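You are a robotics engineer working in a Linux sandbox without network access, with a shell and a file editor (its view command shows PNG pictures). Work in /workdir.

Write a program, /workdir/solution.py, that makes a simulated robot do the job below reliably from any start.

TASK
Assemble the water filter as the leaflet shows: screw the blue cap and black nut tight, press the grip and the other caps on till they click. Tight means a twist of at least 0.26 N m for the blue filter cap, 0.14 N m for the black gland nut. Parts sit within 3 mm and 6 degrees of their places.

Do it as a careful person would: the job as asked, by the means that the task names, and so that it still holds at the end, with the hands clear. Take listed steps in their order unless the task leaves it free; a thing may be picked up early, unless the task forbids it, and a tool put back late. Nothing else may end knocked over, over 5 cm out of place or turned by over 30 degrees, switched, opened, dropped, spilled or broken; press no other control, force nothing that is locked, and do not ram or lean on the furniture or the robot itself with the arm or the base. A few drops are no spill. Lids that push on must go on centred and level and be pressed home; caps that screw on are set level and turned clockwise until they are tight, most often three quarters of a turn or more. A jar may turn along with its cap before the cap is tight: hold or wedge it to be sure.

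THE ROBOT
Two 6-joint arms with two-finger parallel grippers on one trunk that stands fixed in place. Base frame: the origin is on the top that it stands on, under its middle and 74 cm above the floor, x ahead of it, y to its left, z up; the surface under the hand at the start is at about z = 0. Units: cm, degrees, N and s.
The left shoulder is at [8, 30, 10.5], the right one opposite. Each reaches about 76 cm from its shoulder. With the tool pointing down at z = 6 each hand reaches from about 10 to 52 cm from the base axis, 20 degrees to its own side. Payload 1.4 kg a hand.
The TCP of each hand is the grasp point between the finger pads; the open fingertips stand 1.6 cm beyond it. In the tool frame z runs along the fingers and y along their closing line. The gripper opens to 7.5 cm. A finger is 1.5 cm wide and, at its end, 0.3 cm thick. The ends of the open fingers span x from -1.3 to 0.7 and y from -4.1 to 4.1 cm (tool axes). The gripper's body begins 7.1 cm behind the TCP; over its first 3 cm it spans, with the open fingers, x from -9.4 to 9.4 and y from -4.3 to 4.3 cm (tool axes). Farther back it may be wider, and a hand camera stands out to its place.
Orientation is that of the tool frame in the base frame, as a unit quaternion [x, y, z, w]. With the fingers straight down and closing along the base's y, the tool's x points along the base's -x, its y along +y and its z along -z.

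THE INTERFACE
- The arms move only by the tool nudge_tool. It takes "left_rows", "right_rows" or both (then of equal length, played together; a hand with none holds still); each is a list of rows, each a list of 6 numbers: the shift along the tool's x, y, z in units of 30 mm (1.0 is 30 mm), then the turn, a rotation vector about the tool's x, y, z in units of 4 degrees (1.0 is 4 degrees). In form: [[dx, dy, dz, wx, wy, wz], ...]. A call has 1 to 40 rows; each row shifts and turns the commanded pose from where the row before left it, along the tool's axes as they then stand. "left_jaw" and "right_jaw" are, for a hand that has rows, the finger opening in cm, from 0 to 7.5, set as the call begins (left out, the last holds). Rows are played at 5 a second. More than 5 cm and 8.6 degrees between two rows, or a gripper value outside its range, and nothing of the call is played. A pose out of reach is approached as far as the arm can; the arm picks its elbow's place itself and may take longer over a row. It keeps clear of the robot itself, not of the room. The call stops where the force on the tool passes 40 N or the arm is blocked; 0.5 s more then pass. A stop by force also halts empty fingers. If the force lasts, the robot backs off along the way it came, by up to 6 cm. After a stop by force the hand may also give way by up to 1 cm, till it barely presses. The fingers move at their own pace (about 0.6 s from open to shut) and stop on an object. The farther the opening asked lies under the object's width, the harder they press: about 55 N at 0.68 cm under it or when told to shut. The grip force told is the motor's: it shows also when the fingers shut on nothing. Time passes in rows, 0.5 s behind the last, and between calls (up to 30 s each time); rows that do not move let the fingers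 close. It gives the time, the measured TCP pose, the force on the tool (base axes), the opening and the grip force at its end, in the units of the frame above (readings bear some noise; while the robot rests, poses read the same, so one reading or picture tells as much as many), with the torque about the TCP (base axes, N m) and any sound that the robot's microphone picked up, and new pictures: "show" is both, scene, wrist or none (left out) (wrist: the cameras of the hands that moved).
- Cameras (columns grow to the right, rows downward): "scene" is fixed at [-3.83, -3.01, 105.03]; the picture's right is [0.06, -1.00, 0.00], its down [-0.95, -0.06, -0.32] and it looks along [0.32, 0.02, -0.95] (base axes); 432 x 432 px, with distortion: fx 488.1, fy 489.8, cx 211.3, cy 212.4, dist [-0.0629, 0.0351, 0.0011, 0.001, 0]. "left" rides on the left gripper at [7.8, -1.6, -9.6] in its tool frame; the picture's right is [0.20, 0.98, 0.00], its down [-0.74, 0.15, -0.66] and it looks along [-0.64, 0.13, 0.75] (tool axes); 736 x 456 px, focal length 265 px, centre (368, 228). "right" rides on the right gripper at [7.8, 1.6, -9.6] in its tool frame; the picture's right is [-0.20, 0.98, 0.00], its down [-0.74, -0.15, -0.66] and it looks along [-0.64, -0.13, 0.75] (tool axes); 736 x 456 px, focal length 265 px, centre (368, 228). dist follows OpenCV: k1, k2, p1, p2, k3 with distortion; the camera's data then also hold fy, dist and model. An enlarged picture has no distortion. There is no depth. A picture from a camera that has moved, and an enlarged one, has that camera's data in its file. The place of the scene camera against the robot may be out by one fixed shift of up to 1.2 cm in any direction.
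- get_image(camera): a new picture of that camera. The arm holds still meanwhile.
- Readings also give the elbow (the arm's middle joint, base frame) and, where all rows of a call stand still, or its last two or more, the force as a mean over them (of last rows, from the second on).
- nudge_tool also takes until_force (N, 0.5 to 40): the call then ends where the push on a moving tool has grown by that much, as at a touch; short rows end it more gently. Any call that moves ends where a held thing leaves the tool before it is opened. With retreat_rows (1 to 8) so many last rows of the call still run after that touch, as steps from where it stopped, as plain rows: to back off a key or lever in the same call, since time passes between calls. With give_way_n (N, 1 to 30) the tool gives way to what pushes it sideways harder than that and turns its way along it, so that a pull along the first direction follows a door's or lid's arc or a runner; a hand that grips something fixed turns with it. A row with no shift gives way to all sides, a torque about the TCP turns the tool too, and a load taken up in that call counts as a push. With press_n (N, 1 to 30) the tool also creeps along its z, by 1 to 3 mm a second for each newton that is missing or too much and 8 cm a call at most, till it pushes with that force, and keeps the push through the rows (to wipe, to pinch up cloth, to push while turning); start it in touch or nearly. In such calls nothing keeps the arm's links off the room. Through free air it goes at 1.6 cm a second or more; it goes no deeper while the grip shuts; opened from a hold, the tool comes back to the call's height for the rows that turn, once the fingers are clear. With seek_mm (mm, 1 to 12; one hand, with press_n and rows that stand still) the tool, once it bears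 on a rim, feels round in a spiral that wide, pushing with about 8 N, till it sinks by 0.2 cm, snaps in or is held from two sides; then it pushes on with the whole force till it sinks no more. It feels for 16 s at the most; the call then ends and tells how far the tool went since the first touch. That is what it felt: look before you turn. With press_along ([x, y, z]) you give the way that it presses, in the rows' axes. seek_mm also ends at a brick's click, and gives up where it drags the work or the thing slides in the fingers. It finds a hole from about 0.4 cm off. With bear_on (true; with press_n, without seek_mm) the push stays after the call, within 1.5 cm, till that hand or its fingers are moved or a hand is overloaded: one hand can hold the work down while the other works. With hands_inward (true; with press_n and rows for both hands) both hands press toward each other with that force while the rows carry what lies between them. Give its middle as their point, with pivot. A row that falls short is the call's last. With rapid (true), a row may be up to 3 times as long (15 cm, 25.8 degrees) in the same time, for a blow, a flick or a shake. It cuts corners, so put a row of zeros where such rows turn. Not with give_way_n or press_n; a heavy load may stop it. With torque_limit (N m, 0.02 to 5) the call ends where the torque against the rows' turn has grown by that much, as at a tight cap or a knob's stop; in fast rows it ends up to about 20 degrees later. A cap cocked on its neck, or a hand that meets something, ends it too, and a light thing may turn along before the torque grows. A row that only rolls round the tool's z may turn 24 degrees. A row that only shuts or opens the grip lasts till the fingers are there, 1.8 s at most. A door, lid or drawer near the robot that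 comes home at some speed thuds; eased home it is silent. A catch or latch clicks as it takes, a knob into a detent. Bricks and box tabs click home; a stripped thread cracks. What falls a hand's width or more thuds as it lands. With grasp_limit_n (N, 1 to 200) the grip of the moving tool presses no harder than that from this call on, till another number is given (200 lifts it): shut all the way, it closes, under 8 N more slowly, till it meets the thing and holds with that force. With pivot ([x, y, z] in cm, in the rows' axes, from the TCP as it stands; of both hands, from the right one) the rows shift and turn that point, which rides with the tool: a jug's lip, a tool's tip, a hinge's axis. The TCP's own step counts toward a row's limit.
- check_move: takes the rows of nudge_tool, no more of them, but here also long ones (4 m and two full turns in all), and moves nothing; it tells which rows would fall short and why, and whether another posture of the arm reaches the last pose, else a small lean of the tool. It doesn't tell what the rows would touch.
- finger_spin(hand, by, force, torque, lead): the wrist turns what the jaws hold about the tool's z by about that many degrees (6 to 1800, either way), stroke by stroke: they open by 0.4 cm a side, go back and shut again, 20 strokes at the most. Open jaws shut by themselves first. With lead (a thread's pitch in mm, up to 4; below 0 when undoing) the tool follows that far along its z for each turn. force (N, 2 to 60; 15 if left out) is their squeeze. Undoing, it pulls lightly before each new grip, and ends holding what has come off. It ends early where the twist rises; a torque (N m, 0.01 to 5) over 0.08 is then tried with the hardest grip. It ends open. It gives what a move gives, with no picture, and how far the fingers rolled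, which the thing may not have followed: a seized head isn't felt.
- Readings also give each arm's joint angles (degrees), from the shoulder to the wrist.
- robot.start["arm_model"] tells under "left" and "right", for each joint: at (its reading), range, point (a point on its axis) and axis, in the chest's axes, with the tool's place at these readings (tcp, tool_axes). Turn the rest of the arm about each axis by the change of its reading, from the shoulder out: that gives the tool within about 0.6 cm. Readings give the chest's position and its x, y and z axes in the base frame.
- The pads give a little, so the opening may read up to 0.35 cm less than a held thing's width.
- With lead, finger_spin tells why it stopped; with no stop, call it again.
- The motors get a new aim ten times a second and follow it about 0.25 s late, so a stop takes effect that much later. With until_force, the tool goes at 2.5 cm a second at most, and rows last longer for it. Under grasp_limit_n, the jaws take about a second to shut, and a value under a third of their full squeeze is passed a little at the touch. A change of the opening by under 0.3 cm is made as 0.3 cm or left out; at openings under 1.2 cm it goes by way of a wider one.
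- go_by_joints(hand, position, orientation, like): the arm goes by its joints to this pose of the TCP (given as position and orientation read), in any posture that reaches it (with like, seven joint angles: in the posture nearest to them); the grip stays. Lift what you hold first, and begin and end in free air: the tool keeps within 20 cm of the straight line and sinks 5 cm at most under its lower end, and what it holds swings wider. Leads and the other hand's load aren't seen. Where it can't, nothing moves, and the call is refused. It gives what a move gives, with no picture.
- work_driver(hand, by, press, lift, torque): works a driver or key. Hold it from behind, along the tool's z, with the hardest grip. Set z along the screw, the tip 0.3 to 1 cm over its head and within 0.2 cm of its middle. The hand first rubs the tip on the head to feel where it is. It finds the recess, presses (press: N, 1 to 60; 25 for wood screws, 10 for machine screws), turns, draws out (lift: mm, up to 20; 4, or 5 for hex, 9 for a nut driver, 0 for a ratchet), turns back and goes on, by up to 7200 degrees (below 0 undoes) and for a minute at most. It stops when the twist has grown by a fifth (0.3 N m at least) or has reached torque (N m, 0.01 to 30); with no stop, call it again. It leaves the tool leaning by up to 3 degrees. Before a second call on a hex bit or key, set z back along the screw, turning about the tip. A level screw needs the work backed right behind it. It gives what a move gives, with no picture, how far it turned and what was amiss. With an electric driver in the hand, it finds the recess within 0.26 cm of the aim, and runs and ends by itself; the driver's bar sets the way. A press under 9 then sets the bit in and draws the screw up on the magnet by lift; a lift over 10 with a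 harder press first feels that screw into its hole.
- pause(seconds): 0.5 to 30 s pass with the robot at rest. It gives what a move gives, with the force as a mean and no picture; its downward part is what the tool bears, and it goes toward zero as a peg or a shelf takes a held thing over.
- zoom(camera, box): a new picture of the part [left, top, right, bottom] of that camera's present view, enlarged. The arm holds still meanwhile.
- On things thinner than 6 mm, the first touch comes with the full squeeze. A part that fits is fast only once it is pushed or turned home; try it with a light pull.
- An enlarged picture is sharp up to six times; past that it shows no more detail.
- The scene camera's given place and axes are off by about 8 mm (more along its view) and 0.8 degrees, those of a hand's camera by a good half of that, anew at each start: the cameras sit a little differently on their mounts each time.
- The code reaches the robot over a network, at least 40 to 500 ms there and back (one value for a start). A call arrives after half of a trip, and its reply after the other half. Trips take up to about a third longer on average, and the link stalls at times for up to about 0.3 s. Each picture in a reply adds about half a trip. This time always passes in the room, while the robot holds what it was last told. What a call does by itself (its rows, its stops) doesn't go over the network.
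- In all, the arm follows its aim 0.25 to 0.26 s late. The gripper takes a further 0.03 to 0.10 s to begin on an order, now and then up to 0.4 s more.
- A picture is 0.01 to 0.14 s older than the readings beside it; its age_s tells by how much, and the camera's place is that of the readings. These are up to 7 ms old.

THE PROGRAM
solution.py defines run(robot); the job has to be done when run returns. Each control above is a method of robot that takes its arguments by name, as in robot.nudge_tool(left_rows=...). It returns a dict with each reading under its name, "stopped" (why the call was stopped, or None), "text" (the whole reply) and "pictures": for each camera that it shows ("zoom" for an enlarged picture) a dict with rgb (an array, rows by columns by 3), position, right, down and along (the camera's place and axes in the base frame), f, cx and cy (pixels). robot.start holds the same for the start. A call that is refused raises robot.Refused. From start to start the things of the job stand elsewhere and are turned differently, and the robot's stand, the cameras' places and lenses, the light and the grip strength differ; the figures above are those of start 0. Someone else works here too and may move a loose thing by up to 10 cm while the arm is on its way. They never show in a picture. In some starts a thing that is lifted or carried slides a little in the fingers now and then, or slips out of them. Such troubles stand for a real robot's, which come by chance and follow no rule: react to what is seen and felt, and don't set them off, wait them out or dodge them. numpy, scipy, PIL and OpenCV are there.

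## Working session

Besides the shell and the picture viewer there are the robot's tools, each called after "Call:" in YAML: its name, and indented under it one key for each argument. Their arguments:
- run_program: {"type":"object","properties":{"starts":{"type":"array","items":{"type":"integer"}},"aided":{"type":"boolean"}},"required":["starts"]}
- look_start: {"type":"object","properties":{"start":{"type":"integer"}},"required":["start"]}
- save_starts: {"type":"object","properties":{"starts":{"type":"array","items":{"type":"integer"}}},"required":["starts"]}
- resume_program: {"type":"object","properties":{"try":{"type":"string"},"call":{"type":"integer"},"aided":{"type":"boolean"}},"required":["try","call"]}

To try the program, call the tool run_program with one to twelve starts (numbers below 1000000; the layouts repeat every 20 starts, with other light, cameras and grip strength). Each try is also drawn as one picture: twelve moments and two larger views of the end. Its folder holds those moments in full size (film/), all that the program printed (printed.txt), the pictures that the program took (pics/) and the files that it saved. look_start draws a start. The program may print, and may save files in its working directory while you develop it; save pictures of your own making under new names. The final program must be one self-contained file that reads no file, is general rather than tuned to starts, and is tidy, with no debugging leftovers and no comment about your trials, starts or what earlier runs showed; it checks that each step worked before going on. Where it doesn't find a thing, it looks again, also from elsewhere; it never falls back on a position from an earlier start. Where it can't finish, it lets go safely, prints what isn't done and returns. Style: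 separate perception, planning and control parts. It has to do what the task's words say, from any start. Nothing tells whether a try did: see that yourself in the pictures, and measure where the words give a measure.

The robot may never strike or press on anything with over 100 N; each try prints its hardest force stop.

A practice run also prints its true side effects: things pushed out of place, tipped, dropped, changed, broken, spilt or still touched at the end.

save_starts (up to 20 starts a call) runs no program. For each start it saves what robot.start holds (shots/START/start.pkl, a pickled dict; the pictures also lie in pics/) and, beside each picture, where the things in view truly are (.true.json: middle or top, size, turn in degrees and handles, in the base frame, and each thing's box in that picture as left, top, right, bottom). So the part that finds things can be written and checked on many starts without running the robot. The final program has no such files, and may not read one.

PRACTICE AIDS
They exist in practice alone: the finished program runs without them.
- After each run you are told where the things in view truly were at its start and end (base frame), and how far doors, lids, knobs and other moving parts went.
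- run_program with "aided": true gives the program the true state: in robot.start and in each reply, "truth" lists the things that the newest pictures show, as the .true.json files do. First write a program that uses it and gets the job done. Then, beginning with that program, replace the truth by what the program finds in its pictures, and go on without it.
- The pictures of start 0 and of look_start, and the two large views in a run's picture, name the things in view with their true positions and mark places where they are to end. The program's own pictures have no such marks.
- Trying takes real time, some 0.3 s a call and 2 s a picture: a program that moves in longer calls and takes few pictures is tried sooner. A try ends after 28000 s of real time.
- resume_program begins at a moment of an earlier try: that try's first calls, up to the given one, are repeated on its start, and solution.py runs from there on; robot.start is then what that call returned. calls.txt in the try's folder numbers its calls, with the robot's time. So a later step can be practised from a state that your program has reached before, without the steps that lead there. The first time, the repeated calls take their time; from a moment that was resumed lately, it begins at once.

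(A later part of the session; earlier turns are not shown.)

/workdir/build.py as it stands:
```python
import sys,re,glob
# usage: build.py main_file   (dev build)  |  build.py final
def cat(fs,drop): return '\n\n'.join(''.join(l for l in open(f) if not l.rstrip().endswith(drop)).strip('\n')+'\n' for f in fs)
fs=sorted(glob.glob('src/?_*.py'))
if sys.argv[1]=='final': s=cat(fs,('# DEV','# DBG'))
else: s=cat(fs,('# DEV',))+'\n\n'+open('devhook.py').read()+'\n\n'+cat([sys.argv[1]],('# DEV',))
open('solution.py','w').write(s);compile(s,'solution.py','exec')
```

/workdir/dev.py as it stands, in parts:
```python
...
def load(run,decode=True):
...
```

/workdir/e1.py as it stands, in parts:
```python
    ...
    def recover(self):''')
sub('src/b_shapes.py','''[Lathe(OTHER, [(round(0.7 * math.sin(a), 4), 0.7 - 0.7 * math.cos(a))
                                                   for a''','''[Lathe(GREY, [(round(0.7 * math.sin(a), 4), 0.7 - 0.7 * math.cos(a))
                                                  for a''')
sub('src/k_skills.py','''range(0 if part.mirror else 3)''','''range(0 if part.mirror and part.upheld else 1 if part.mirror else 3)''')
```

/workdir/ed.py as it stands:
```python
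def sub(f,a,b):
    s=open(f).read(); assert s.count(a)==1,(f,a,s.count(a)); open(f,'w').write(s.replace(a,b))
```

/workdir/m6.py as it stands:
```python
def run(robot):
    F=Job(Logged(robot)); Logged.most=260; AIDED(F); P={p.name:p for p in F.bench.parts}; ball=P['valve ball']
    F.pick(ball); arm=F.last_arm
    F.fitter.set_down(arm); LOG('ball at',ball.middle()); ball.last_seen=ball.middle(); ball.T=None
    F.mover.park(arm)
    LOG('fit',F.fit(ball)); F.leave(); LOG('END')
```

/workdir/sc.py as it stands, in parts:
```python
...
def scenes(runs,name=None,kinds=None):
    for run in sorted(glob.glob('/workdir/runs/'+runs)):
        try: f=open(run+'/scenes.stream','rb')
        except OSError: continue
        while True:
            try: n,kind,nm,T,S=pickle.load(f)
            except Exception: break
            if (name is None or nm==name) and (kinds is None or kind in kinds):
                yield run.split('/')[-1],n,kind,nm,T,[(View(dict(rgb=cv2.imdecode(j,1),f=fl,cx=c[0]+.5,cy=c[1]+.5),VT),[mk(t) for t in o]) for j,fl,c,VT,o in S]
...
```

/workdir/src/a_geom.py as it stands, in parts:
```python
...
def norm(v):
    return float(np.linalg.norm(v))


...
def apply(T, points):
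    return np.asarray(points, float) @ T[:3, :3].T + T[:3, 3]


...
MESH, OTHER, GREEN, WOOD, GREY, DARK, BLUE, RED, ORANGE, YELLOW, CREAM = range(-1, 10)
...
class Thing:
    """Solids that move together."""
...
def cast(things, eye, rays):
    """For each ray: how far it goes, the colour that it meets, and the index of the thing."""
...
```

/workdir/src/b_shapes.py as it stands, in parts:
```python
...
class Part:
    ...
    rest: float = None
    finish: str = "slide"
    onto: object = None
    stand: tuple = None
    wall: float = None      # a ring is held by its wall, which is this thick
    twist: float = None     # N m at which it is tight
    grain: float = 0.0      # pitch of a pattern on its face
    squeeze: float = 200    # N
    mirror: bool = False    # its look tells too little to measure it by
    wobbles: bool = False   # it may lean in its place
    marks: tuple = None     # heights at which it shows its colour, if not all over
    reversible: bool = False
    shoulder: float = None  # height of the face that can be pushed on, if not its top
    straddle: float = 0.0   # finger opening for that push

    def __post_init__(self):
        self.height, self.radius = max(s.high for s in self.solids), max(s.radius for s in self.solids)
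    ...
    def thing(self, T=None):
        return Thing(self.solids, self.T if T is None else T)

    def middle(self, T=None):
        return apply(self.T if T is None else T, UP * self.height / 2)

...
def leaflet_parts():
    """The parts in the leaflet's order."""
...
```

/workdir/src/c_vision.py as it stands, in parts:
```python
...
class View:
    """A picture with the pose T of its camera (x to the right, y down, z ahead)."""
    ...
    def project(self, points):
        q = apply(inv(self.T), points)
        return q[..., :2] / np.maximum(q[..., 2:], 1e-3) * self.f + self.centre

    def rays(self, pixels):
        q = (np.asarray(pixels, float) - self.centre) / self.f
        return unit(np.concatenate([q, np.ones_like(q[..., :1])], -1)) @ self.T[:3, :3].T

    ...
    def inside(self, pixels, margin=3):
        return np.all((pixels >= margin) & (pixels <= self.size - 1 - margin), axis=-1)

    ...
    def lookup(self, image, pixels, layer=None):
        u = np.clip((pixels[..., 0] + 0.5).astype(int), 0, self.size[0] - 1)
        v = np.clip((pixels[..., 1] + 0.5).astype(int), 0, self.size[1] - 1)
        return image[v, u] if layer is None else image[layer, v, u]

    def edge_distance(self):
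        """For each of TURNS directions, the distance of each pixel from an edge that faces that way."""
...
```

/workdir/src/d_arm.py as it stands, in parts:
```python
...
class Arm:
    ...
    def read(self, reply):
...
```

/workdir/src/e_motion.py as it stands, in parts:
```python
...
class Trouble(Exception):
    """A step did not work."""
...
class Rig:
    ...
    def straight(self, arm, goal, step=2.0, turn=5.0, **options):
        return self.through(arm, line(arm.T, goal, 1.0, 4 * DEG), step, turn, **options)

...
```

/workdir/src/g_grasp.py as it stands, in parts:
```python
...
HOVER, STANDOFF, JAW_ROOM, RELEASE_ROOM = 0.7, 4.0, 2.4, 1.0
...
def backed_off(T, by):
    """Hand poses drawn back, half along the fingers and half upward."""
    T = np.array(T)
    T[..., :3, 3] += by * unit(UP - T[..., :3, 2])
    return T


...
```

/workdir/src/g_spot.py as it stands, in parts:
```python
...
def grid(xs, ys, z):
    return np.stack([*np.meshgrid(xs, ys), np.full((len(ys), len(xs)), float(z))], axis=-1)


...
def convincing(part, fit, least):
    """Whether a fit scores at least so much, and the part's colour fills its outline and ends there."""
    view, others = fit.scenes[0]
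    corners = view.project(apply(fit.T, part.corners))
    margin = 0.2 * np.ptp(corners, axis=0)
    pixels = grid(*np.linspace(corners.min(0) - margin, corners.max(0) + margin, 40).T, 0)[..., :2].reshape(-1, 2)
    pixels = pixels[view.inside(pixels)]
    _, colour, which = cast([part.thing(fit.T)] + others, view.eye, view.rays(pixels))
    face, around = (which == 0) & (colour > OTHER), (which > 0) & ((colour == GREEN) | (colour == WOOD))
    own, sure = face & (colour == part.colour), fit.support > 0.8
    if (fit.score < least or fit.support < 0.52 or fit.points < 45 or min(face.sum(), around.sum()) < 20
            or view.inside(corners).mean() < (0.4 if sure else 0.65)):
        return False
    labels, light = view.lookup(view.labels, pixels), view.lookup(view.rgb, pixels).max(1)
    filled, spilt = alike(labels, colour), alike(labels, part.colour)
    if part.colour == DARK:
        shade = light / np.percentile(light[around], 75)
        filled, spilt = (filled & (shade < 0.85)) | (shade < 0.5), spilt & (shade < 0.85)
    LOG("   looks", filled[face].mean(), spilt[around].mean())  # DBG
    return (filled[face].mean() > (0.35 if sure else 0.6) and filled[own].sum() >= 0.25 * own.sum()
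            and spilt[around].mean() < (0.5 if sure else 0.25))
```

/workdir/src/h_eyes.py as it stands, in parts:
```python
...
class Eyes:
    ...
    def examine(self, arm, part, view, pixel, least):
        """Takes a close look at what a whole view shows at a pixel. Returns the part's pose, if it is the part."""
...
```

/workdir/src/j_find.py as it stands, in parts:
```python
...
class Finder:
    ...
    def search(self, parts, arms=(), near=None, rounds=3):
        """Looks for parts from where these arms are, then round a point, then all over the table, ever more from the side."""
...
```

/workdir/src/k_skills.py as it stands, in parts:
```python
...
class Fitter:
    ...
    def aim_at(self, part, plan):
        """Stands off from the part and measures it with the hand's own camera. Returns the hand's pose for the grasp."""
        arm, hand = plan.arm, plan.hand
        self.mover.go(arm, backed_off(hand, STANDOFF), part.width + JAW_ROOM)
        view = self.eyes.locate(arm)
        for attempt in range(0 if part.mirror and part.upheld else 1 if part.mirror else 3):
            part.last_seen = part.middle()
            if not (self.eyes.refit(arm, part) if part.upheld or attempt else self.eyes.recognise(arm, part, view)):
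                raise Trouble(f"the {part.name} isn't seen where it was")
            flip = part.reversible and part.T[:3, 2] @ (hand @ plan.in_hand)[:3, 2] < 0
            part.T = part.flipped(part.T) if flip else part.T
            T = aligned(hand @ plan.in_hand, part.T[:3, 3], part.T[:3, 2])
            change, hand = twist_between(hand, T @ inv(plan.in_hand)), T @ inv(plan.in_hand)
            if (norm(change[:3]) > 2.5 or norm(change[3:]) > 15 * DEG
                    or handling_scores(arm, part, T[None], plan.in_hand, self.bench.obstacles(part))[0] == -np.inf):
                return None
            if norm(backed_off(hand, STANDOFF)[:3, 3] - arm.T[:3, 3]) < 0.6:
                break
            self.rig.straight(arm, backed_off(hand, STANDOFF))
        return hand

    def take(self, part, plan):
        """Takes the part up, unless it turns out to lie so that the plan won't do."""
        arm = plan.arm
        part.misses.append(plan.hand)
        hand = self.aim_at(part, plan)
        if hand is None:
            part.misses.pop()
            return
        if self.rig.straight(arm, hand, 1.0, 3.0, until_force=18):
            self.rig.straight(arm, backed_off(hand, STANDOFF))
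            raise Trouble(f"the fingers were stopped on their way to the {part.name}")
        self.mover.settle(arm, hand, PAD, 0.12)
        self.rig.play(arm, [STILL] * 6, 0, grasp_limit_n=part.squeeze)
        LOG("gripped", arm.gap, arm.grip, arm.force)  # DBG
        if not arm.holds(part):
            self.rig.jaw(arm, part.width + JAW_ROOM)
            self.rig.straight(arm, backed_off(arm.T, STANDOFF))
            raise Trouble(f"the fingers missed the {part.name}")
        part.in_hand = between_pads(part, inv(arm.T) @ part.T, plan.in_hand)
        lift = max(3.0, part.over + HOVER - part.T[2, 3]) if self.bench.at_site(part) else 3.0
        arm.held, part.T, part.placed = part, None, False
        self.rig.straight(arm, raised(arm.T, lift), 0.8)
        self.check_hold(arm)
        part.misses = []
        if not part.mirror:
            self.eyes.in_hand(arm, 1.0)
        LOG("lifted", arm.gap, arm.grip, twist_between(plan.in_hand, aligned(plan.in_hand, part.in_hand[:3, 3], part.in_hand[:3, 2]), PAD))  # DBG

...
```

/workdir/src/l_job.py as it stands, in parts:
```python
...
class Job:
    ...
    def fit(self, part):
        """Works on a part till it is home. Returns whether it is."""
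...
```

```bash
cd /workdir && for s in 500 514; do grep "ball\|looks\|made out" runs/029_start$s/dbg.txt | cut -c1-150 | head -40; done; cat mont.py; ls runs/029_start514/dbg | grep examine | head -30
```

```text
[13 16s 0m] PLAN valve ball left 25.0 3.85
[29 49s 1m] ball at [ 3.  26.   2.2]
[34 56s 1m]     examine valve ball [ 0.01 -0.   -0.01] [-0.01  0.03 -0.  ] sup 0.66 43 sc 0.87
[34 56s 1m]    made out [ 2.83 25.84  2.19] 0.03
[34 56s 1m]    looks 0.56 0.0
[37 60s 1m]     examine valve ball [-0.  0. -0.] [0.   0.01 0.  ] sup 0.5 29 sc 0.66
[37 60s 1m]    made out [ 2.88 25.71  2.2 ] 0.01
[40 64s 1m]     examine valve ball [ 0.  0. -0.] [ 0.04 -0.03  0.  ] sup 0.91 40 sc 1.29
[40 64s 1m]    made out [ 2.9  25.87  2.2 ] 0.05
[43 69s 2m]     examine valve ball [ 0.01  0.   -0.01] [ 0.02 -0.01  0.  ] sup 0.12 5 sc 0.25
[43 69s 2m]    made out [ 1.45 50.77  0.69] 0.02
[44 69s 2m]     examine valve ball [ 0.   -0.   -0.01] [-0.04  0.    0.  ] sup 0.53 21 sc 0.82
[44 69s 2m]    made out [ 2.93 25.82  2.19] 0.04
[47 73s 2m]     examine valve ball [0. 0. 0.] [0. 0. 0.] sup 0.0 0 sc 0.34
[47 73s 2m]    made out [-11.68  48.14   0.7 ] 0.0
[48 73s 2m]     examine valve ball [ 0.01 -0.04 -0.04] [ 0.    0.02 -0.  ] sup 0.19 8 sc 0.6
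[48 73s 2m]    made out [10.19 57.64  0.66] 0.02
[51 78s 2m]     examine valve ball [-0.  0. -0.] [0.01 0.03 0.  ] sup 0.76 34 sc 1.0
[51 78s 2m]    made out [ 2.87 25.88  2.2 ] 0.03
[51 78s 2m]    looks 0.56 0.0
[58 88s 2m]     examine valve ball [-0.    0.01  0.07] [-0.01  0.   -0.  ] sup 0.33 2 sc 0.0
[58 88s 2m]    made out [ -4.6  -15.93   2.27] 0.01
[61 91s 2m]     examine valve ball [0. 0. 0.] [ 0.01 -0.    0.  ] sup 0.3 11 sc 0.45
[61 91s 2m]    made out [ -2.29 -67.53   0.7 ] 0.01
[62 91s 2m]     examine valve ball [-0. -0. -0.] [-0.02  0.01 -0.  ] sup 0.22 9 sc 0.45
[62 91s 2m]    made out [ -3.71 -63.     0.7 ] 0.02
[63 91s 2m]     examine valve ball [-0.   -0.   -0.01] [-0.02  0.01  0.  ] sup 0.18 7 sc 0.27
[63 91s 2m]    made out [ -5.85 -61.81   0.69] 0.03
[66 96s 2m]     examine valve ball [-0.01  0.01  0.02] [-0.08 -0.01 -0.  ] sup 0.33 15 sc 0.55
[66 96s 2m]    made out [19.48 52.37  0.72] 0.08
[67 96s 2m]     examine valve ball [-0. -0. -0.] [-0.04  0.02 -0.  ] sup 0.78 53 sc 0.98
[67 96s 2m]    made out [ 2.87 25.85  2.2 ] 0.05
[67 96s 2m]    looks 0.56 0.0
[70 100s 2m]     examine valve ball [-0.01 -0.01  0.  ] [-0.02 -0.   -0.  ] sup 0.71 35 sc 0.96
[70 100s 2m]    made out [ 2.96 25.95  2.2 ] 0.02
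[70 100s 2m]    looks 0.55 0.0
[71 100s 2m]     examine valve ball [ 0.  0. -0.] [ 0. -0.  0.] sup 0.0 0 sc -0.02
[71 100s 2m]    made out [-14.07  16.28   0.7 ] 0.0
[74 105s 2m]     examine valve ball [ 0. -0.  0.] [-0.02  0.   -0.  ] sup 0.12 5 sc 0.33
[74 105s 2m]    made out [-15.53  50.38   0.7 ] 0.02
[13 16s 0m] PLAN valve ball left 20.0 3.92
[28 46s 1m] ball at [-2.5 34.   2.2]
[33 52s 1m]     examine valve ball [-0.    0.01  0.  ] [-0.01  0.07  0.  ] sup 0.71 49 sc 0.92
[33 52s 1m]    made out [-2.53 33.88  2.2 ] 0.07
[33 52s 1m]    looks 0.51 0.0
[36 56s 1m]     examine valve ball [-0.   -0.01 -0.01] [ 0.03 -0.   -0.  ] sup 0.47 29 sc 0.55
[36 56s 1m]    made out [-2.38 33.82  2.19] 0.03
[39 60s 1m]     examine valve ball [ 0.   -0.    0.02] [ 0.01  0.   -0.  ] sup 0.28 9 sc 0.52
[39 60s 1m]    made out [13.78 52.29  0.72] 0.01
[40 60s 1m]     examine valve ball [-0. -0. -0.] [-0.01  0.   -0.  ] sup 0.53 33 sc 0.94
[40 60s 1m]    made out [-2.45 33.83  2.2 ] 0.01
[40 60s 1m]    looks 0.51 0.0
[43 64s 2m]     examine valve ball [0.   0.   0.01] [ 0.01 -0.   -0.  ] sup 0.91 40 sc 0.93
[43 64s 2m]    made out [-2.48 33.85  2.21] 0.01
[46 68s 2m]     examine valve ball [-0.  0.  0.] [ 0.01 -0.05  0.  ] sup 0.85 35 sc 1.07
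[46 68s 2m]    made out [-2.47 33.92  2.2 ] 0.05
[47 68s 2m]     examine valve ball [-0.  0.  0.] [-0.    0.05  0.  ] sup 0.41 16 sc 0.6
[47 68s 2m]    made out [ 0.37 53.9   0.7 ] 0.05
[50 72s 2m]     examine valve ball [-0.  0. -0.] [-0.01  0.    0.  ] sup 0.84 38 sc 1.11
[50 72s 2m]    made out [-2.48 33.87  2.2 ] 0.01
[50 72s 2m]    looks 0.5 0.0
[50 72s 2m] FOUND valve ball [-2.48 33.87  2.2 ] 0.01
[50 72s 2m] PLAN valve ball left 20.0 2.8
[54 81s 2m]     examine valve ball [-0. -0.  0.] [-0.03 -0.04  0.  ] sup 0.59 60 sc 1.04
[54 81s 2m]    made out [-2.48 34.    2.2 ] 0.05
[54 81s 2m]    looks 0.5 0.0
[54 81s 2m] TROUBLE the valve ball isn't seen where it was
[56 81s 2m]     examine valve ball [ 0.   -0.01 -0.01] [0.06 0.05 0.  ] sup 0.59 60 sc 1.02
[56 81s 2m]    made out [-2.49 34.02  2.19] 0.07
[56 81s 2m]    looks 0.48 0.0
[59 85s 2m]     examine valve ball [ 0.   -0.   -0.01] [0.02 0.02 0.  ] sup 0.55 38 sc 0.88
[59 85s 2m]    made out [-2.5  34.    2.19] 0.03
[59 85s 2m]    looks 0.51 0.0
[62 89s 2m]     examine valve ball [-0.   -0.01  0.  ] [0.01 0.06 0.  ] sup 0.44 29 sc 0.65
[62 89s 2m]    made out [-2.36 33.83  2.2 ] 0.06
[65 93s 2m]     examine valve ball [ 0. -0. -0.] [-0.03 -0.04  0.  ] sup 0.72 34 sc 0.98
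[65 93s 2m]    made out [-2.47 33.88  2.2 ] 0.05
[65 93s 2m]    looks 0.51 0.0
[68 97s 2m]     examine valve ball [-0. -0. -0.] [-0.02  0.06 -0.  ] sup 0.77 34 sc 0.97
[68 97s 2m]    made out [-2.49 33.85  2.2 ] 0.06
import cv2,numpy as np,sys
def mont(ims,cols,out=None,scale=1):
    ims=[cv2.imread(i) if isinstance(i,str) else i for i in ims]
    if scale!=1: ims=[cv2.resize(i,None,fx=scale,fy=scale,interpolation=cv2.INTER_CUBIC if scale>1 else cv2.INTER_AREA) for i in ims]
    h=max(i.shape[0] for i in ims);w=max(i.shape[1] for i in ims)
    rows=(len(ims)+cols-1)//cols
    M=np.zeros((rows*h,cols*w,3),np.uint8)
    for k,i in enumerate(ims):
        if i.ndim==2: i=np.dstack([i]*3)
        M[k//cols*h:k//cols*h+i.shape[0],k%cols*w:k%cols*w+i.shape[1]]=i
    if out: cv2.imwrite(out,M)
    return M
if __name__=='__main__':
    mont(sys.argv[4:],int(sys.argv[2]),sys.argv[1],float(sys.argv[3]))
0033_examine0.jpg
0036_examine0.jpg
0039_examine0.jpg
0040_examine0.jpg
0043_examine0.jpg
0046_examine0.jpg
0047_examine0.jpg
0050_examine0.jpg
0054_examine0.jpg
0056_examine0.jpg
0059_examine0.jpg
0062_examine0.jpg
0065_examine0.jpg
0068_examine0.jpg
0071_examine0.jpg
0080_examine0.jpg
0083_examine0.jpg
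0086_examine0.jpg
0089_examine0.jpg
0090_examine0.jpg
0093_examine0.jpg
0094_examine0.jpg
0097_examine0.jpg
0100_examine0.jpg
0111_examine0.jpg
0112_examine0.jpg
0115_examine0.jpg
0118_examine0.jpg
0121_examine0.jpg
0123_examine0.jpg
```

```bash
cd /workdir && python mont.py m.png 3 0.5 $(ls runs/029_start514/dbg/*examine* | sed -n '1p;2p;4p;5p;9p;12p') $(ls runs/029_start500/dbg/*examine* | sed -n '1p;2p;3p')
```

```text
(no output)
```

View /workdir/m.png

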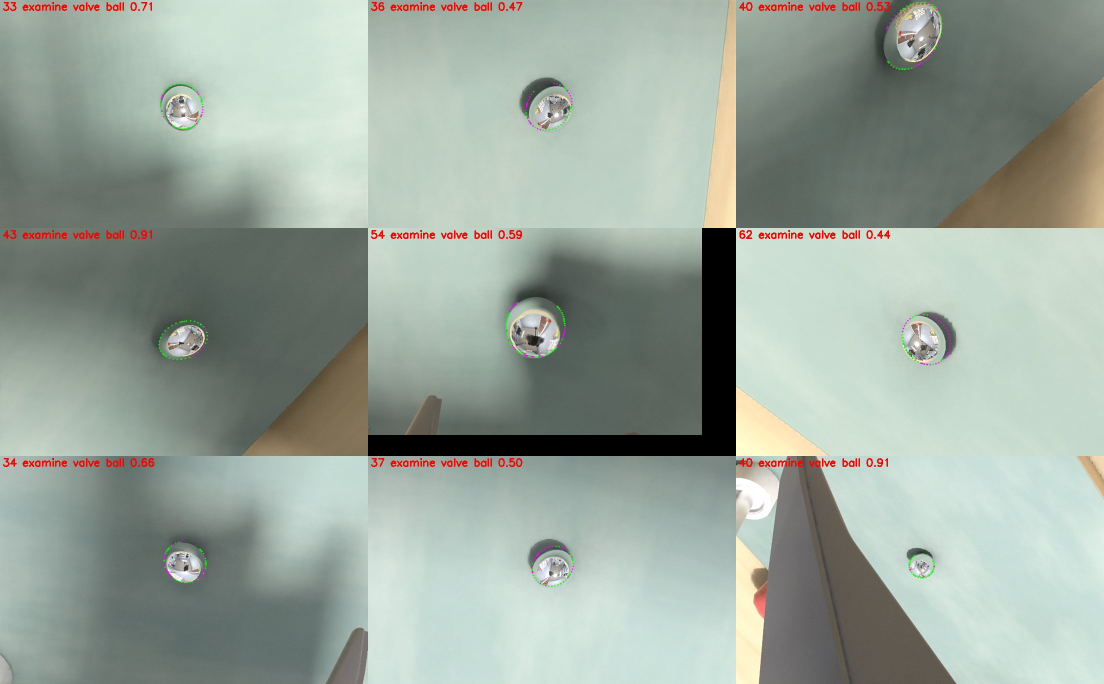

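```bash
cd /workdir && cat sc.py | head -30; cat > t30.py <<'EOF'
import pickle,glob,cv2,numpy as np,re
from src.l_job import *
import src.a_geom as G
ball=[p for p in leaflet_parts() if p.mirror][0]
def mk(ts):
    out=[]
    for sol,T in ts:
        ss=[]
        for n,v in sol:
            o=getattr(G,n).__new__(getattr(G,n)); o.__dict__.update(v); ss.append(o)
        out.append(Thing(ss,T))
    return out
for d in sorted(glob.glob('runs/029_*')):
    txt=open(d+'/dbg.txt').read()
    at=np.array([float(x) for x in re.search(r'ball at \[(.*)\]',txt).group(1).split()])
    f=open(d+'/scenes.stream','rb'); good=[];bad=[]
    while 1:
        try: n,kind,name,T,sc=pickle.load(f)
        except EOFError: break
        if kind!='examine': continue
        jpg,ff,c,VT,oth=sc[0]
        view=View({'rgb':cv2.imdecode(jpg,1),'f':ff,'cx':c[0]+.5,'cy':c[1]+.5},VT); others=mk(oth)
        corners = view.project(apply(T, ball.corners))
        margin = 0.2 * np.ptp(corners, axis=0)
        pixels = grid(*np.linspace(corners.min(0) - margin, corners.max(0) + margin, 40).T, 0)[..., :2].reshape(-1, 2)
        pixels = pixels[view.inside(pixels)]
        if not len(pixels): continue
        _, colour, which = cast([ball.thing(T)] + others, view.eye, view.rays(pixels))
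        face, around = (which == 0) & (colour > OTHER), (which > 0) & ((colour == GREEN) | (colour == WOOD))
        if min(face.sum(),around.sum())<20: continue
        e=view.lookup(view.edge_distance().min(0),pixels)/4/np.ptp(corners,axis=0).mean()
        m=re.search(r'\[%d .*examine.*sup (\S+) (\d+) sc (\S+)'%n,txt)
        r=(n,round(float(np.mean(e[face]<.04)),2),round(float(np.mean(e[around]<.04)),2),float(m.group(1)),float(m.group(3)))
        (good if norm(ball.middle(T)-at)<.6 else bad).append(r if norm(ball.middle(T)-at)<.6 else r+(tuple(int(x) for x in ball.middle(T)[:2]),))
    print(d,'\n good',good,'\n bad',[b for b in bad if b[1]>.4])
EOF
export OMP_NUM_THREADS=1; python t30.py
```

```text
from dev import *
import glob,src.a_geom as G
def mk(t):
    out=[]
    for n,d in t[0]:
        o=getattr(G,n).__new__(getattr(G,n)); o.__dict__.update(d); out.append(o)
    return Thing(out,t[1])
def scenes(runs,name=None,kinds=None):
    for run in sorted(glob.glob('/workdir/runs/'+runs)):
        try: f=open(run+'/scenes.stream','rb')
        except OSError: continue
        while True:
            try: n,kind,nm,T,S=pickle.load(f)
            except Exception: break
            if (name is None or nm==name) and (kinds is None or kind in kinds):
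                yield run.split('/')[-1],n,kind,nm,T,[(View(dict(rgb=cv2.imdecode(j,1),f=fl,cx=c[0]+.5,cy=c[1]+.5),VT),[mk(t) for t in o]) for j,fl,c,VT,o in S]
def crop(view,thing,others,size=380,overlay=True):
    pts=np.vstack([apply(thing.T,s.balls(0.)[:,:3]) for s in thing.solids]); p=view.project(pts); c=(p.min(0)+p.max(0))/2; r=(p.max(0)-p.min(0)).max()*.62
    k=size/(2*r); M=np.array([[k,0,size/2-k*c[0]],[0,k,size/2-k*c[1]]])
    im=cv2.warpAffine((255*(view.rgb[:,:,::-1]/255.)**.7).astype(np.uint8),M,(size,size),flags=cv2.INTER_CUBIC)
    o=Outline(view,[thing],others,np.zeros(3),6.0)
    if len(o) and overlay:
        for q,m,cl in zip(o.pixels@M[:,:2].T+M[:,2],*o.measure(1.0)): cv2.circle(im,(int(q[0]*16),int(q[1]*16)),14,(0,255,0) if abs(m)<1.2 and cl>.15 else (255,0,255),-1,cv2.LINE_AA,4)
    return im
P={p.name:p for p in leaflet_parts()}
runs/029_start500 
 good [(34, 0.98, 0.14, 0.66, 0.87), (37, 0.96, 0.2, 0.5, 0.66), (40, 0.86, 0.24, 0.91, 1.29), (44, 0.98, 0.18, 0.53, 0.82), (51, 0.89, 0.2, 0.76, 1.0), (67, 0.9, 0.17, 0.78, 0.98), (70, 0.9, 0.19, 0.71, 0.96), (79, 0.92, 0.19, 0.73, 1.01), (82, 0.8, 0.21, 0.87, 1.27), (86, 0.87, 0.14, 0.6, 0.96), (88, 0.9, 0.13, 0.68, 0.99), (91, 0.93, 0.21, 0.69, 0.91), (94, 0.91, 0.2, 0.44, 0.84), (97, 0.95, 0.13, 0.86, 1.12), (100, 0.89, 0.19, 0.67, 0.93), (102, 0.89, 0.19, 0.68, 0.95), (106, 0.93, 0.18, 0.58, 0.73), (111, 0.97, 0.18, 0.86, 0.86), (114, 0.94, 0.16, 0.62, 0.99), (116, 0.9, 0.13, 0.6, 0.93), (125, 0.9, 0.16, 0.44, 0.7), (129, 0.98, 0.26, 0.58, 0.91), (135, 0.91, 0.19, 0.85, 1.19), (139, 0.91, 0.22, 0.82, 1.03), (145, 0.84, 0.14, 0.63, 0.93), (152, 0.85, 0.24, 0.81, 1.12), (155, 0.89, 0.25, 0.76, 0.95), (157, 0.9, 0.23, 0.75, 0.94), (160, 0.94, 0.2, 0.58, 0.83), (163, 0.95, 0.23, 0.62, 0.81), (166, 0.95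, 0.17, 0.79, 0.93), (169, 0.93, 0.17, 0.94, 1.1)] 
 bad [(58, 0.67, 0.34, 0.33, 0.0, (-4, -15)), (63, 0.41, 0.31, 0.18, 0.27, (-5, -61)), (105, 0.44, 0.33, 0.2, 0.47, (7, 55))]
runs/029_start501 
 good [(30, 0.95, 0.12, 0.62, 0.93), (34, 0.98, 0.13, 0.84, 1.07), (38, 0.96, 0.13, 0.75, 0.87), (40, 0.96, 0.14, 0.73, 0.86), (43, 0.92, 0.15, 0.9, 1.03), (46, 0.93, 0.21, 0.7, 0.99), (48, 0.92, 0.2, 0.77, 1.0), (51, 0.97, 0.13, 0.76, 1.06), (54, 0.94, 0.19, 0.53, 0.78), (57, 0.91, 0.15, 0.71, 0.68), (60, 0.93, 0.16, 0.67, 0.95), (73, 0.91, 0.17, 0.71, 1.24), (89, 0.86, 0.14, 0.76, 1.03), (92, 0.89, 0.17, 0.73, 1.05), (95, 0.9, 0.2, 0.69, 1.21), (100, 0.91, 0.17, 0.91, 1.23), (119, 0.93, 0.19, 0.93, 1.18), (132, 0.93, 0.2, 0.89, 1.17), (135, 0.91, 0.15, 0.73, 0.95), (137, 0.92, 0.14, 0.7, 0.95), (140, 0.97, 0.15, 0.87, 0.95), (143, 0.95, 0.11, 0.86, 1.07)] 
 bad [(96, 0.45, 0.36, 0.29, 0.37, (26, 52)), (99, 0.44, 0.37, 0.33, 0.34, (-4, 54)), (112, 0.55, 0.69, 0.48, 0.62, (17, 54)), (114, 0.63, 0.44, 0.5, 0.54, (1, 55)), (117, 0.48, 0.4, 0.21, 0.28, (-13, 57)), (118, 0.54, 0.76, 0.39, 0.48, (-5, 57))]
runs/029_start505 
 good [(32, 0.91, 0.14, 0.74, 0.99), (35, 0.92, 0.23, 0.62, 0.84), (39, 0.92, 0.27, 0.5, 0.68), (44, 0.88, 0.21, 0.36, 0.61), (52, 0.91, 0.26, 0.91, 1.19), (66, 0.84, 0.23, 0.68, 1.14), (70, 0.86, 0.19, 0.77, 1.13), (76, 0.89, 0.23, 0.79, 0.94), (79, 0.94, 0.16, 0.81, 1.08), (91, 0.92, 0.19, 0.74, 1.11), (94, 0.83, 0.23, 0.73, 0.93), (97, 0.99, 0.18, 0.32, 0.49), (100, 0.97, 0.33, 0.84, 0.99), (106, 0.98, 0.16, 0.34, 0.57), (109, 0.89, 0.17, 0.68, 1.06), (122, 0.98, 0.16, 0.72, 0.72), (127, 0.83, 0.21, 0.85, 1.12), (134, 0.97, 0.14, 0.67, 0.77), (139, 0.92, 0.27, 0.58, 0.79), (144, 0.89, 0.21, 0.84, 1.04), (148, 0.91, 0.25, 0.77, 0.84), (150, 0.92, 0.22, 0.68, 0.85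), (153, 0.91, 0.21, 0.55, 0.77), (156, 0.96, 0.2, 0.59, 0.61), (159, 0.9, 0.24, 0.69, 1.13), (162, 0.86, 0.14, 0.6, 1.09), (165, 0.95, 0.26, 0.77, 0.89), (181, 0.98, 0.22, 0.69, 1.0), (186, 0.93, 0.24, 0.67, 0.94), (189, 0.97, 0.26, 0.79, 0.94), (195, 0.89, 0.17, 0.51, 0.8), (199, 0.95, 0.28, 0.85, 1.18)] 
 bad [(51, 0.62, 0.53, 0.24, 0.46, (-4, 55)), (56, 0.5, 0.55, 0.42, 0.51, (-8, -1)), (61, 0.52, 0.33, 0.27, 0.39, (-8, 0)), (73, 0.85, 0.48, 0.0, -inf, (-3, 5)), (103, 0.55, 0.56, 0.27, 0.42, (-7, -61)), (182, 0.58, 0.44, 0.26, 0.39, (-8, -2)), (192, 0.55, 0.35, 0.17, 0.21, (-9, -2))]
runs/029_start514 
 good [(33, 0.92, 0.15, 0.71, 0.92), (36, 0.93, 0.22, 0.47, 0.55), (40, 0.92, 0.16, 0.53, 0.94), (43, 0.98, 0.15, 0.91, 0.93), (46, 0.89, 0.24, 0.85, 1.07), (50, 0.87, 0.18, 0.84, 1.11), (54, 0.92, 0.21, 0.59, 1.04), (56, 0.92, 0.21, 0.59, 1.02), (59, 0.99, 0.13, 0.55, 0.88), (62, 0.93, 0.16, 0.44, 0.65), (65, 0.86, 0.12, 0.72, 0.98), (68, 0.97, 0.16, 0.77, 0.97), (71, 0.94, 0.22, 0.44, 0.73), (86, 0.88, 0.16, 0.6, 0.98), (89, 0.89, 0.22, 0.57, 1.08), (93, 0.85, 0.15, 0.59, 1.08), (97, 0.95, 0.16, 0.62, 0.88), (100, 0.91, 0.19, 0.88, 0.95), (115, 0.99, 0.19, 0.68, 1.09), (118, 0.89, 0.16, 0.92, 1.11), (121, 0.9, 0.2, 0.67, 0.95), (123, 0.91, 0.17, 0.72, 0.99), (127, 0.99, 0.2, 0.61, 0.8), (131, 0.97, 0.15, 0.72, 0.79), (134, 0.93, 0.19, 0.59, 0.87), (138, 0.97, 0.16, 0.57, 0.97), (142, 0.9, 0.18, 0.64, 1.06), (145, 0.9, 0.19, 0.81, 0.91), (148, 0.92, 0.16, 0.67, 0.92), (150, 0.92, 0.15, 0.69, 0.89), (153, 0.96, 0.19, 0.81, 0.9), (156, 0.96, 0.28, 0.73, 0.77), (158, 0.96, 0.27, 0.72, 0.75), (161, 0.92, 0.23, 0.88, 0.86)] 
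 bad [(47, 0.42, 0.32, 0.41, 0.6, (0, 53)), (80, 0.48, 0.45, 0.34, 0.35, (-2, -66)), (112, 0.68, 0.56, 0.44, 0.69, (-9, -59))]
```

```bash
cd /workdir && cat > e2.py <<'EOF'
from ed import sub
sub('src/g_spot.py','''    if (fit.score < least or fit.support < 0.52 or fit.points < 45 or min(face.sum(), around.sum()) < 20
            or view.inside(corners).mean() < (0.4 if sure else 0.65)):
        return False
''','''    if min(face.sum(), around.sum()) < 20 or view.inside(corners).mean() < (0.4 if sure else 0.65):
        return False
    if part.mirror:
        busy = view.lookup(view.edge_distance().min(0), pixels) / 4 < 0.04 * np.ptp(corners, axis=0).mean()
        return fit.score > 0.55 and busy[face].mean() - busy[around].mean() > 0.5
    if fit.score < least or fit.support < 0.52 or fit.points < 45:
        return False
''')
sub('src/g_spot.py','''and the part's colour fills its outline and ends there."""''','''and the part's colour, or a mirror's glitter, fills just its outline."""''')
sub('src/k_skills.py','''        for attempt in range(0 if part.mirror and part.upheld else 1 if part.mirror else 3):
''','''        if part.mirror and part.upheld:
            return hand
        for attempt in range(1 if part.mirror else 3):
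''')
sub('src/k_skills.py','''            self.rig.straight(arm, backed_off(arm.T, STANDOFF))
            raise Trouble(f"the fingers missed''','''            self.rig.straight(arm, backed_off(arm.T, STANDOFF))
            part.T = None if part.mirror else part.T
            raise Trouble(f"the fingers missed''')
sub('src/b_shapes.py','''# its look tells too little to measure it by''','''# it mirrors the room, so its outline shows only against bare ground''')
EOF
python e2.py; python build.py m6.py
```

```text
(no output)
```

Call:
run_program:
  starts: [500,505,514]

```text
start 500: the program ran to its end; ended at 93 s after 50 calls; force stops 0; side effects: none; picture: runs/030_start500/film.png
truly, at the start (base frame, cm): cream ceramic cartridge middle [49.4, -0.1, 4.6], turned -33.0 degrees; black carbon core middle [42.8, -32.0, 6.4], turned -90.0 degrees; red gasket middle [30.8, -23.0, 2.6], turned -90.0 degrees; mesh strainer middle [22.3, 26.1, 1.9], turned 99.0 degrees; steel valve ball middle [29.8, 10.0, 3.1], turned -90.0 degrees; pump piston middle [42.8, 11.0, 7.1], turned -90.0 degrees; blue filter cap middle [22.6, -22.1, 3.1], turned -160.0 degrees; orange dust cap middle [52.7, -30.5, 1.0], turned 100.0 degrees; yellow inlet cap middle [40.1, 34.0, 3.6], turned -39.0 degrees; black gland nut middle [50.8, 31.3, 0.9], turned -83.0 degrees; red palm grip middle [48.6, 20.2, 2.0], turned -18.0 degrees; filter pump body middle [33.8, -6.0, 6.3], turned -90.0 degrees; water filter board middle [36.8, -6.0, 1.8], turned -90.0 degrees; water filter leaflet middle [63.6, -6.2, 13.3], turned -89.0 degrees
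truly, at the end (base frame, cm): cream ceramic cartridge middle [49.4, -0.1, 4.6], turned -33.0 degrees; black carbon core middle [42.8, -32.0, 6.4], turned -90.0 degrees; red gasket middle [30.8, -23.0, 2.6], turned -90.0 degrees; mesh strainer middle [22.3, 26.1, 1.9], turned 99.0 degrees; steel valve ball middle [33.8, -4.2, 4.1], turned -125.0 degrees; pump piston middle [42.8, 11.0, 7.1], turned -90.0 degrees; blue filter cap middle [22.6, -22.1, 3.1], turned -160.0 degrees; orange dust cap middle [52.7, -30.5, 1.0], turned 100.0 degrees; yellow inlet cap middle [40.1, 34.0, 3.6], turned -39.0 degrees; black gland nut middle [50.8, 31.3, 0.9], turned -83.0 degrees; red palm grip middle [48.6, 20.2, 2.0], turned -18.0 degrees; filter pump body middle [33.8, -6.0, 6.3], turned -90.0 degrees; water filter board middle [36.8, -6.0, 1.8], turned -90.0 degrees; water filter leaflet middle [63.6, -6.2, 13.3], turned -89.0 degrees

start 505: the program ran to its end; ended at 84 s after 53 calls; force stops 0; side effects: none; picture: runs/030_start505/film.png
truly, at the start (base frame, cm): cream ceramic cartridge middle [46.4, -7.2, 6.1], turned 119.0 degrees; black carbon core middle [42.8, -42.0, 6.4], turned -90.0 degrees; red gasket middle [30.8, -33.0, 2.6], turned -90.0 degrees; mesh strainer middle [29.7, -3.4, 3.4], turned -162.0 degrees; steel valve ball middle [29.8, 0.0, 3.1], turned -90.0 degrees; pump piston middle [42.8, 1.0, 7.1], turned -90.0 degrees; blue filter cap middle [22.4, -22.2, 3.1], turned 30.0 degrees; orange dust cap middle [32.2, -57.2, 2.5], turned -136.0 degrees; yellow inlet cap middle [22.7, 1.7, 2.1], turned -17.0 degrees; black gland nut middle [46.4, 24.6, 2.4], turned -7.0 degrees; red palm grip middle [52.4, 10.4, 1.2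], turned 160.0 degrees; filter pump body middle [33.8, -16.0, 6.3], turned -90.0 degrees; water filter board middle [36.8, -16.0, 1.8], turned -90.0 degrees; water filter leaflet middle [63.9, -15.8, 13.3], turned -93.0 degrees
truly, at the end (base frame, cm): cream ceramic cartridge middle [46.4, -7.2, 6.1], turned 119.0 degrees; black carbon core middle [42.8, -42.0, 6.4], turned -90.0 degrees; red gasket middle [30.8, -33.0, 2.6], turned -90.0 degrees; mesh strainer middle [29.7, -3.4, 3.4], turned -162.0 degrees; steel valve ball middle [33.8, -14.3, 4.1], turned 137.0 degrees; pump piston middle [42.8, 1.0, 7.1], turned -90.0 degrees; blue filter cap middle [22.4, -22.2, 3.1], turned 30.0 degrees; orange dust cap middle [32.2, -57.2, 2.5], turned -135.0 degrees; yellow inlet cap middle [22.7, 1.7, 2.1], turned -17.0 degrees; red palm grip middle [52.4, 10.4, 1.2], turned 160.0 degrees; filter pump body middle [33.8, -16.1, 6.3], turned -90.0 degrees; water filter board middle [36.8, -16.0, 1.8], turned -90.0 degrees; water filter leaflet middle [63.9, -15.8, 13.3], turned -93.0 degrees

start 514: the program ran to its end; ended at 86 s after 49 calls; force stops 0; side effects: none; picture: runs/030_start514/film.png
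truly, at the start (base frame, cm): cream ceramic cartridge middle [36.1, -4.6, 6.1], turned -52.0 degrees; black carbon core middle [37.8, -32.0, 6.4], turned -90.0 degrees; red gasket middle [25.8, -23.0, 2.6], turned -90.0 degrees; mesh strainer middle [17.1, 18.4, 1.9], turned -4.0 degrees; steel valve ball middle [24.8, 10.0, 3.1], turned -90.0 degrees; pump piston middle [37.8, 11.0, 7.1], turned -90.0 degrees; blue filter cap middle [24.5, -34.0, 4.6], turned -34.0 degrees; orange dust cap middle [41.9, -36.3, 2.5], turned 123.0 degrees; yellow inlet cap middle [38.0, 26.1, 3.6], turned -110.0 degrees; black gland nut middle [26.6, 15.2, 2.4], turned -134.0 degrees; red palm grip middle [33.9, 35.5, 2.7], turned -3.0 degrees; filter pump body middle [28.8, -6.0, 6.3], turned -90.0 degrees; water filter board middle [31.8, -6.0, 1.8], turned -90.0 degrees; water filter leaflet middle [57.4, -1.6, 13.3], turned -82.0 degrees
truly, at the end (base frame, cm): cream ceramic cartridge middle [36.1, -4.6, 6.1], turned -52.0 degrees; black carbon core middle [37.8, -32.0, 6.4], turned -90.0 degrees; red gasket middle [25.8, -23.0, 2.6], turned -90.0 degrees; mesh strainer middle [17.1, 18.4, 1.9], turned -4.0 degrees; steel valve ball middle [28.8, -4.2, 4.1], turned -8.0 degrees; pump piston middle [37.8, 11.0, 7.1], turned -90.0 degrees; blue filter cap middle [24.5, -34.0, 4.6], turned -34.0 degrees; orange dust cap middle [41.9, -36.3, 2.5], turned 123.0 degrees; yellow inlet cap middle [38.0, 26.1, 3.6], turned -110.0 degrees; black gland nut middle [26.6, 15.2, 2.4], turned -134.0 degrees; red palm grip middle [33.9, 35.5, 2.7], turned -3.0 degrees; filter pump body middle [28.8, -6.0, 6.3], turned -90.0 degrees; water filter board middle [31.8, -6.0, 1.8], turned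 -90.0 degrees; water filter leaflet middle [57.4, -1.6, 13.3], turned -82.0 degrees
```

```bash
cd /workdir && python build.py final && python chk.py solution.py | grep -v " top$"; grep -n "LOG\|DBG\|SAVE\|TROUBLE\|open(\|DEV\|truth\|print(" solution.py; awk 'length>130{print FILENAME": "FNR": "length}' solution.py; wc solution.py; python -m pyflakes solution.py 2>&1 | head; grep -n "#" solution.py | grep -v "# ====" | cut -c1-170
```

```text
unused run
2291:                print(f"{part.name}: {trouble}")
2425:        print(trouble)
2428:    print("Not done: " + ", ".join(undone) if undone else "The water filter is assembled.")
solution.py: 1402: 135
solution.py: 1844: 132
solution.py: 2151: 132
  2428  15164 122799 solution.py
python3.13: No module named pyflakes
22:# GEOMETRY (cm and radians; a pose is a 4 x 4 matrix)
255:# SHAPES: the fixtures, the parts and the hand. The work frame has its origin on the table under the pump body's middle.
286:# In the base frame: the table, the camera's post, and where a leaflet that hasn't been seen yet may stand.
352:    wall: float = None      # a ring is held by its wall, which is this thick
353:    twist: float = None     # N m at which it is tight
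354:    grain: float = 0.0      # pitch of a pattern on its face
355:    squeeze: float = 200    # N
356:    mirror: bool = False    # it mirrors the room, so its outline shows only against bare ground
357:    wobbles: bool = False   # it may lean in its place
358:    marks: tuple = None     # heights at which it shows its colour, if not all over
360:    shoulder: float = None  # height of the face that can be pushed on, if not its top
361:    straddle: float = 0.0   # finger opening for that push
371:        self.upheld = self.stand is not None    # it is in its stand or at its place, not on the board or the table
373:        self.misses = []                        # poses of a hand in which it could not be taken or pressed home
439:# PERCEPTION: pictures, and fitting shapes to their edges
705:# KINEMATICS, and what the pictures teach about the arm's errors
902:# PLANNING: free paths
1005:# CONTROL: the robot's calls
1093:# PLANNING: places to look from
1127:# PLANNING: grasps
1352:# PERCEPTION: making out the board, the leaflet and loose parts in pictures
1561:# PERCEPTION: what is known of the bench, and measuring with the hands' cameras
1755:# CONTROL: getting about
1854:# PERCEPTION: looking round for the board, the leaflet and the parts
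1988:# CONTROL: taking a part and putting it in its place
1991:LEAD = 0.26 / (2 * math.pi)   # of both threads, cm for each radian
1992:TWIST_NOISE = 0.2             # N m that the joints' friction may add to the reading
2259:# THE JOB: what to do next, and checking that it worked
2263:SETBACKS = (Trouble, ArithmeticError, ValueError)   # a step that failed, or a fit that broke down
```

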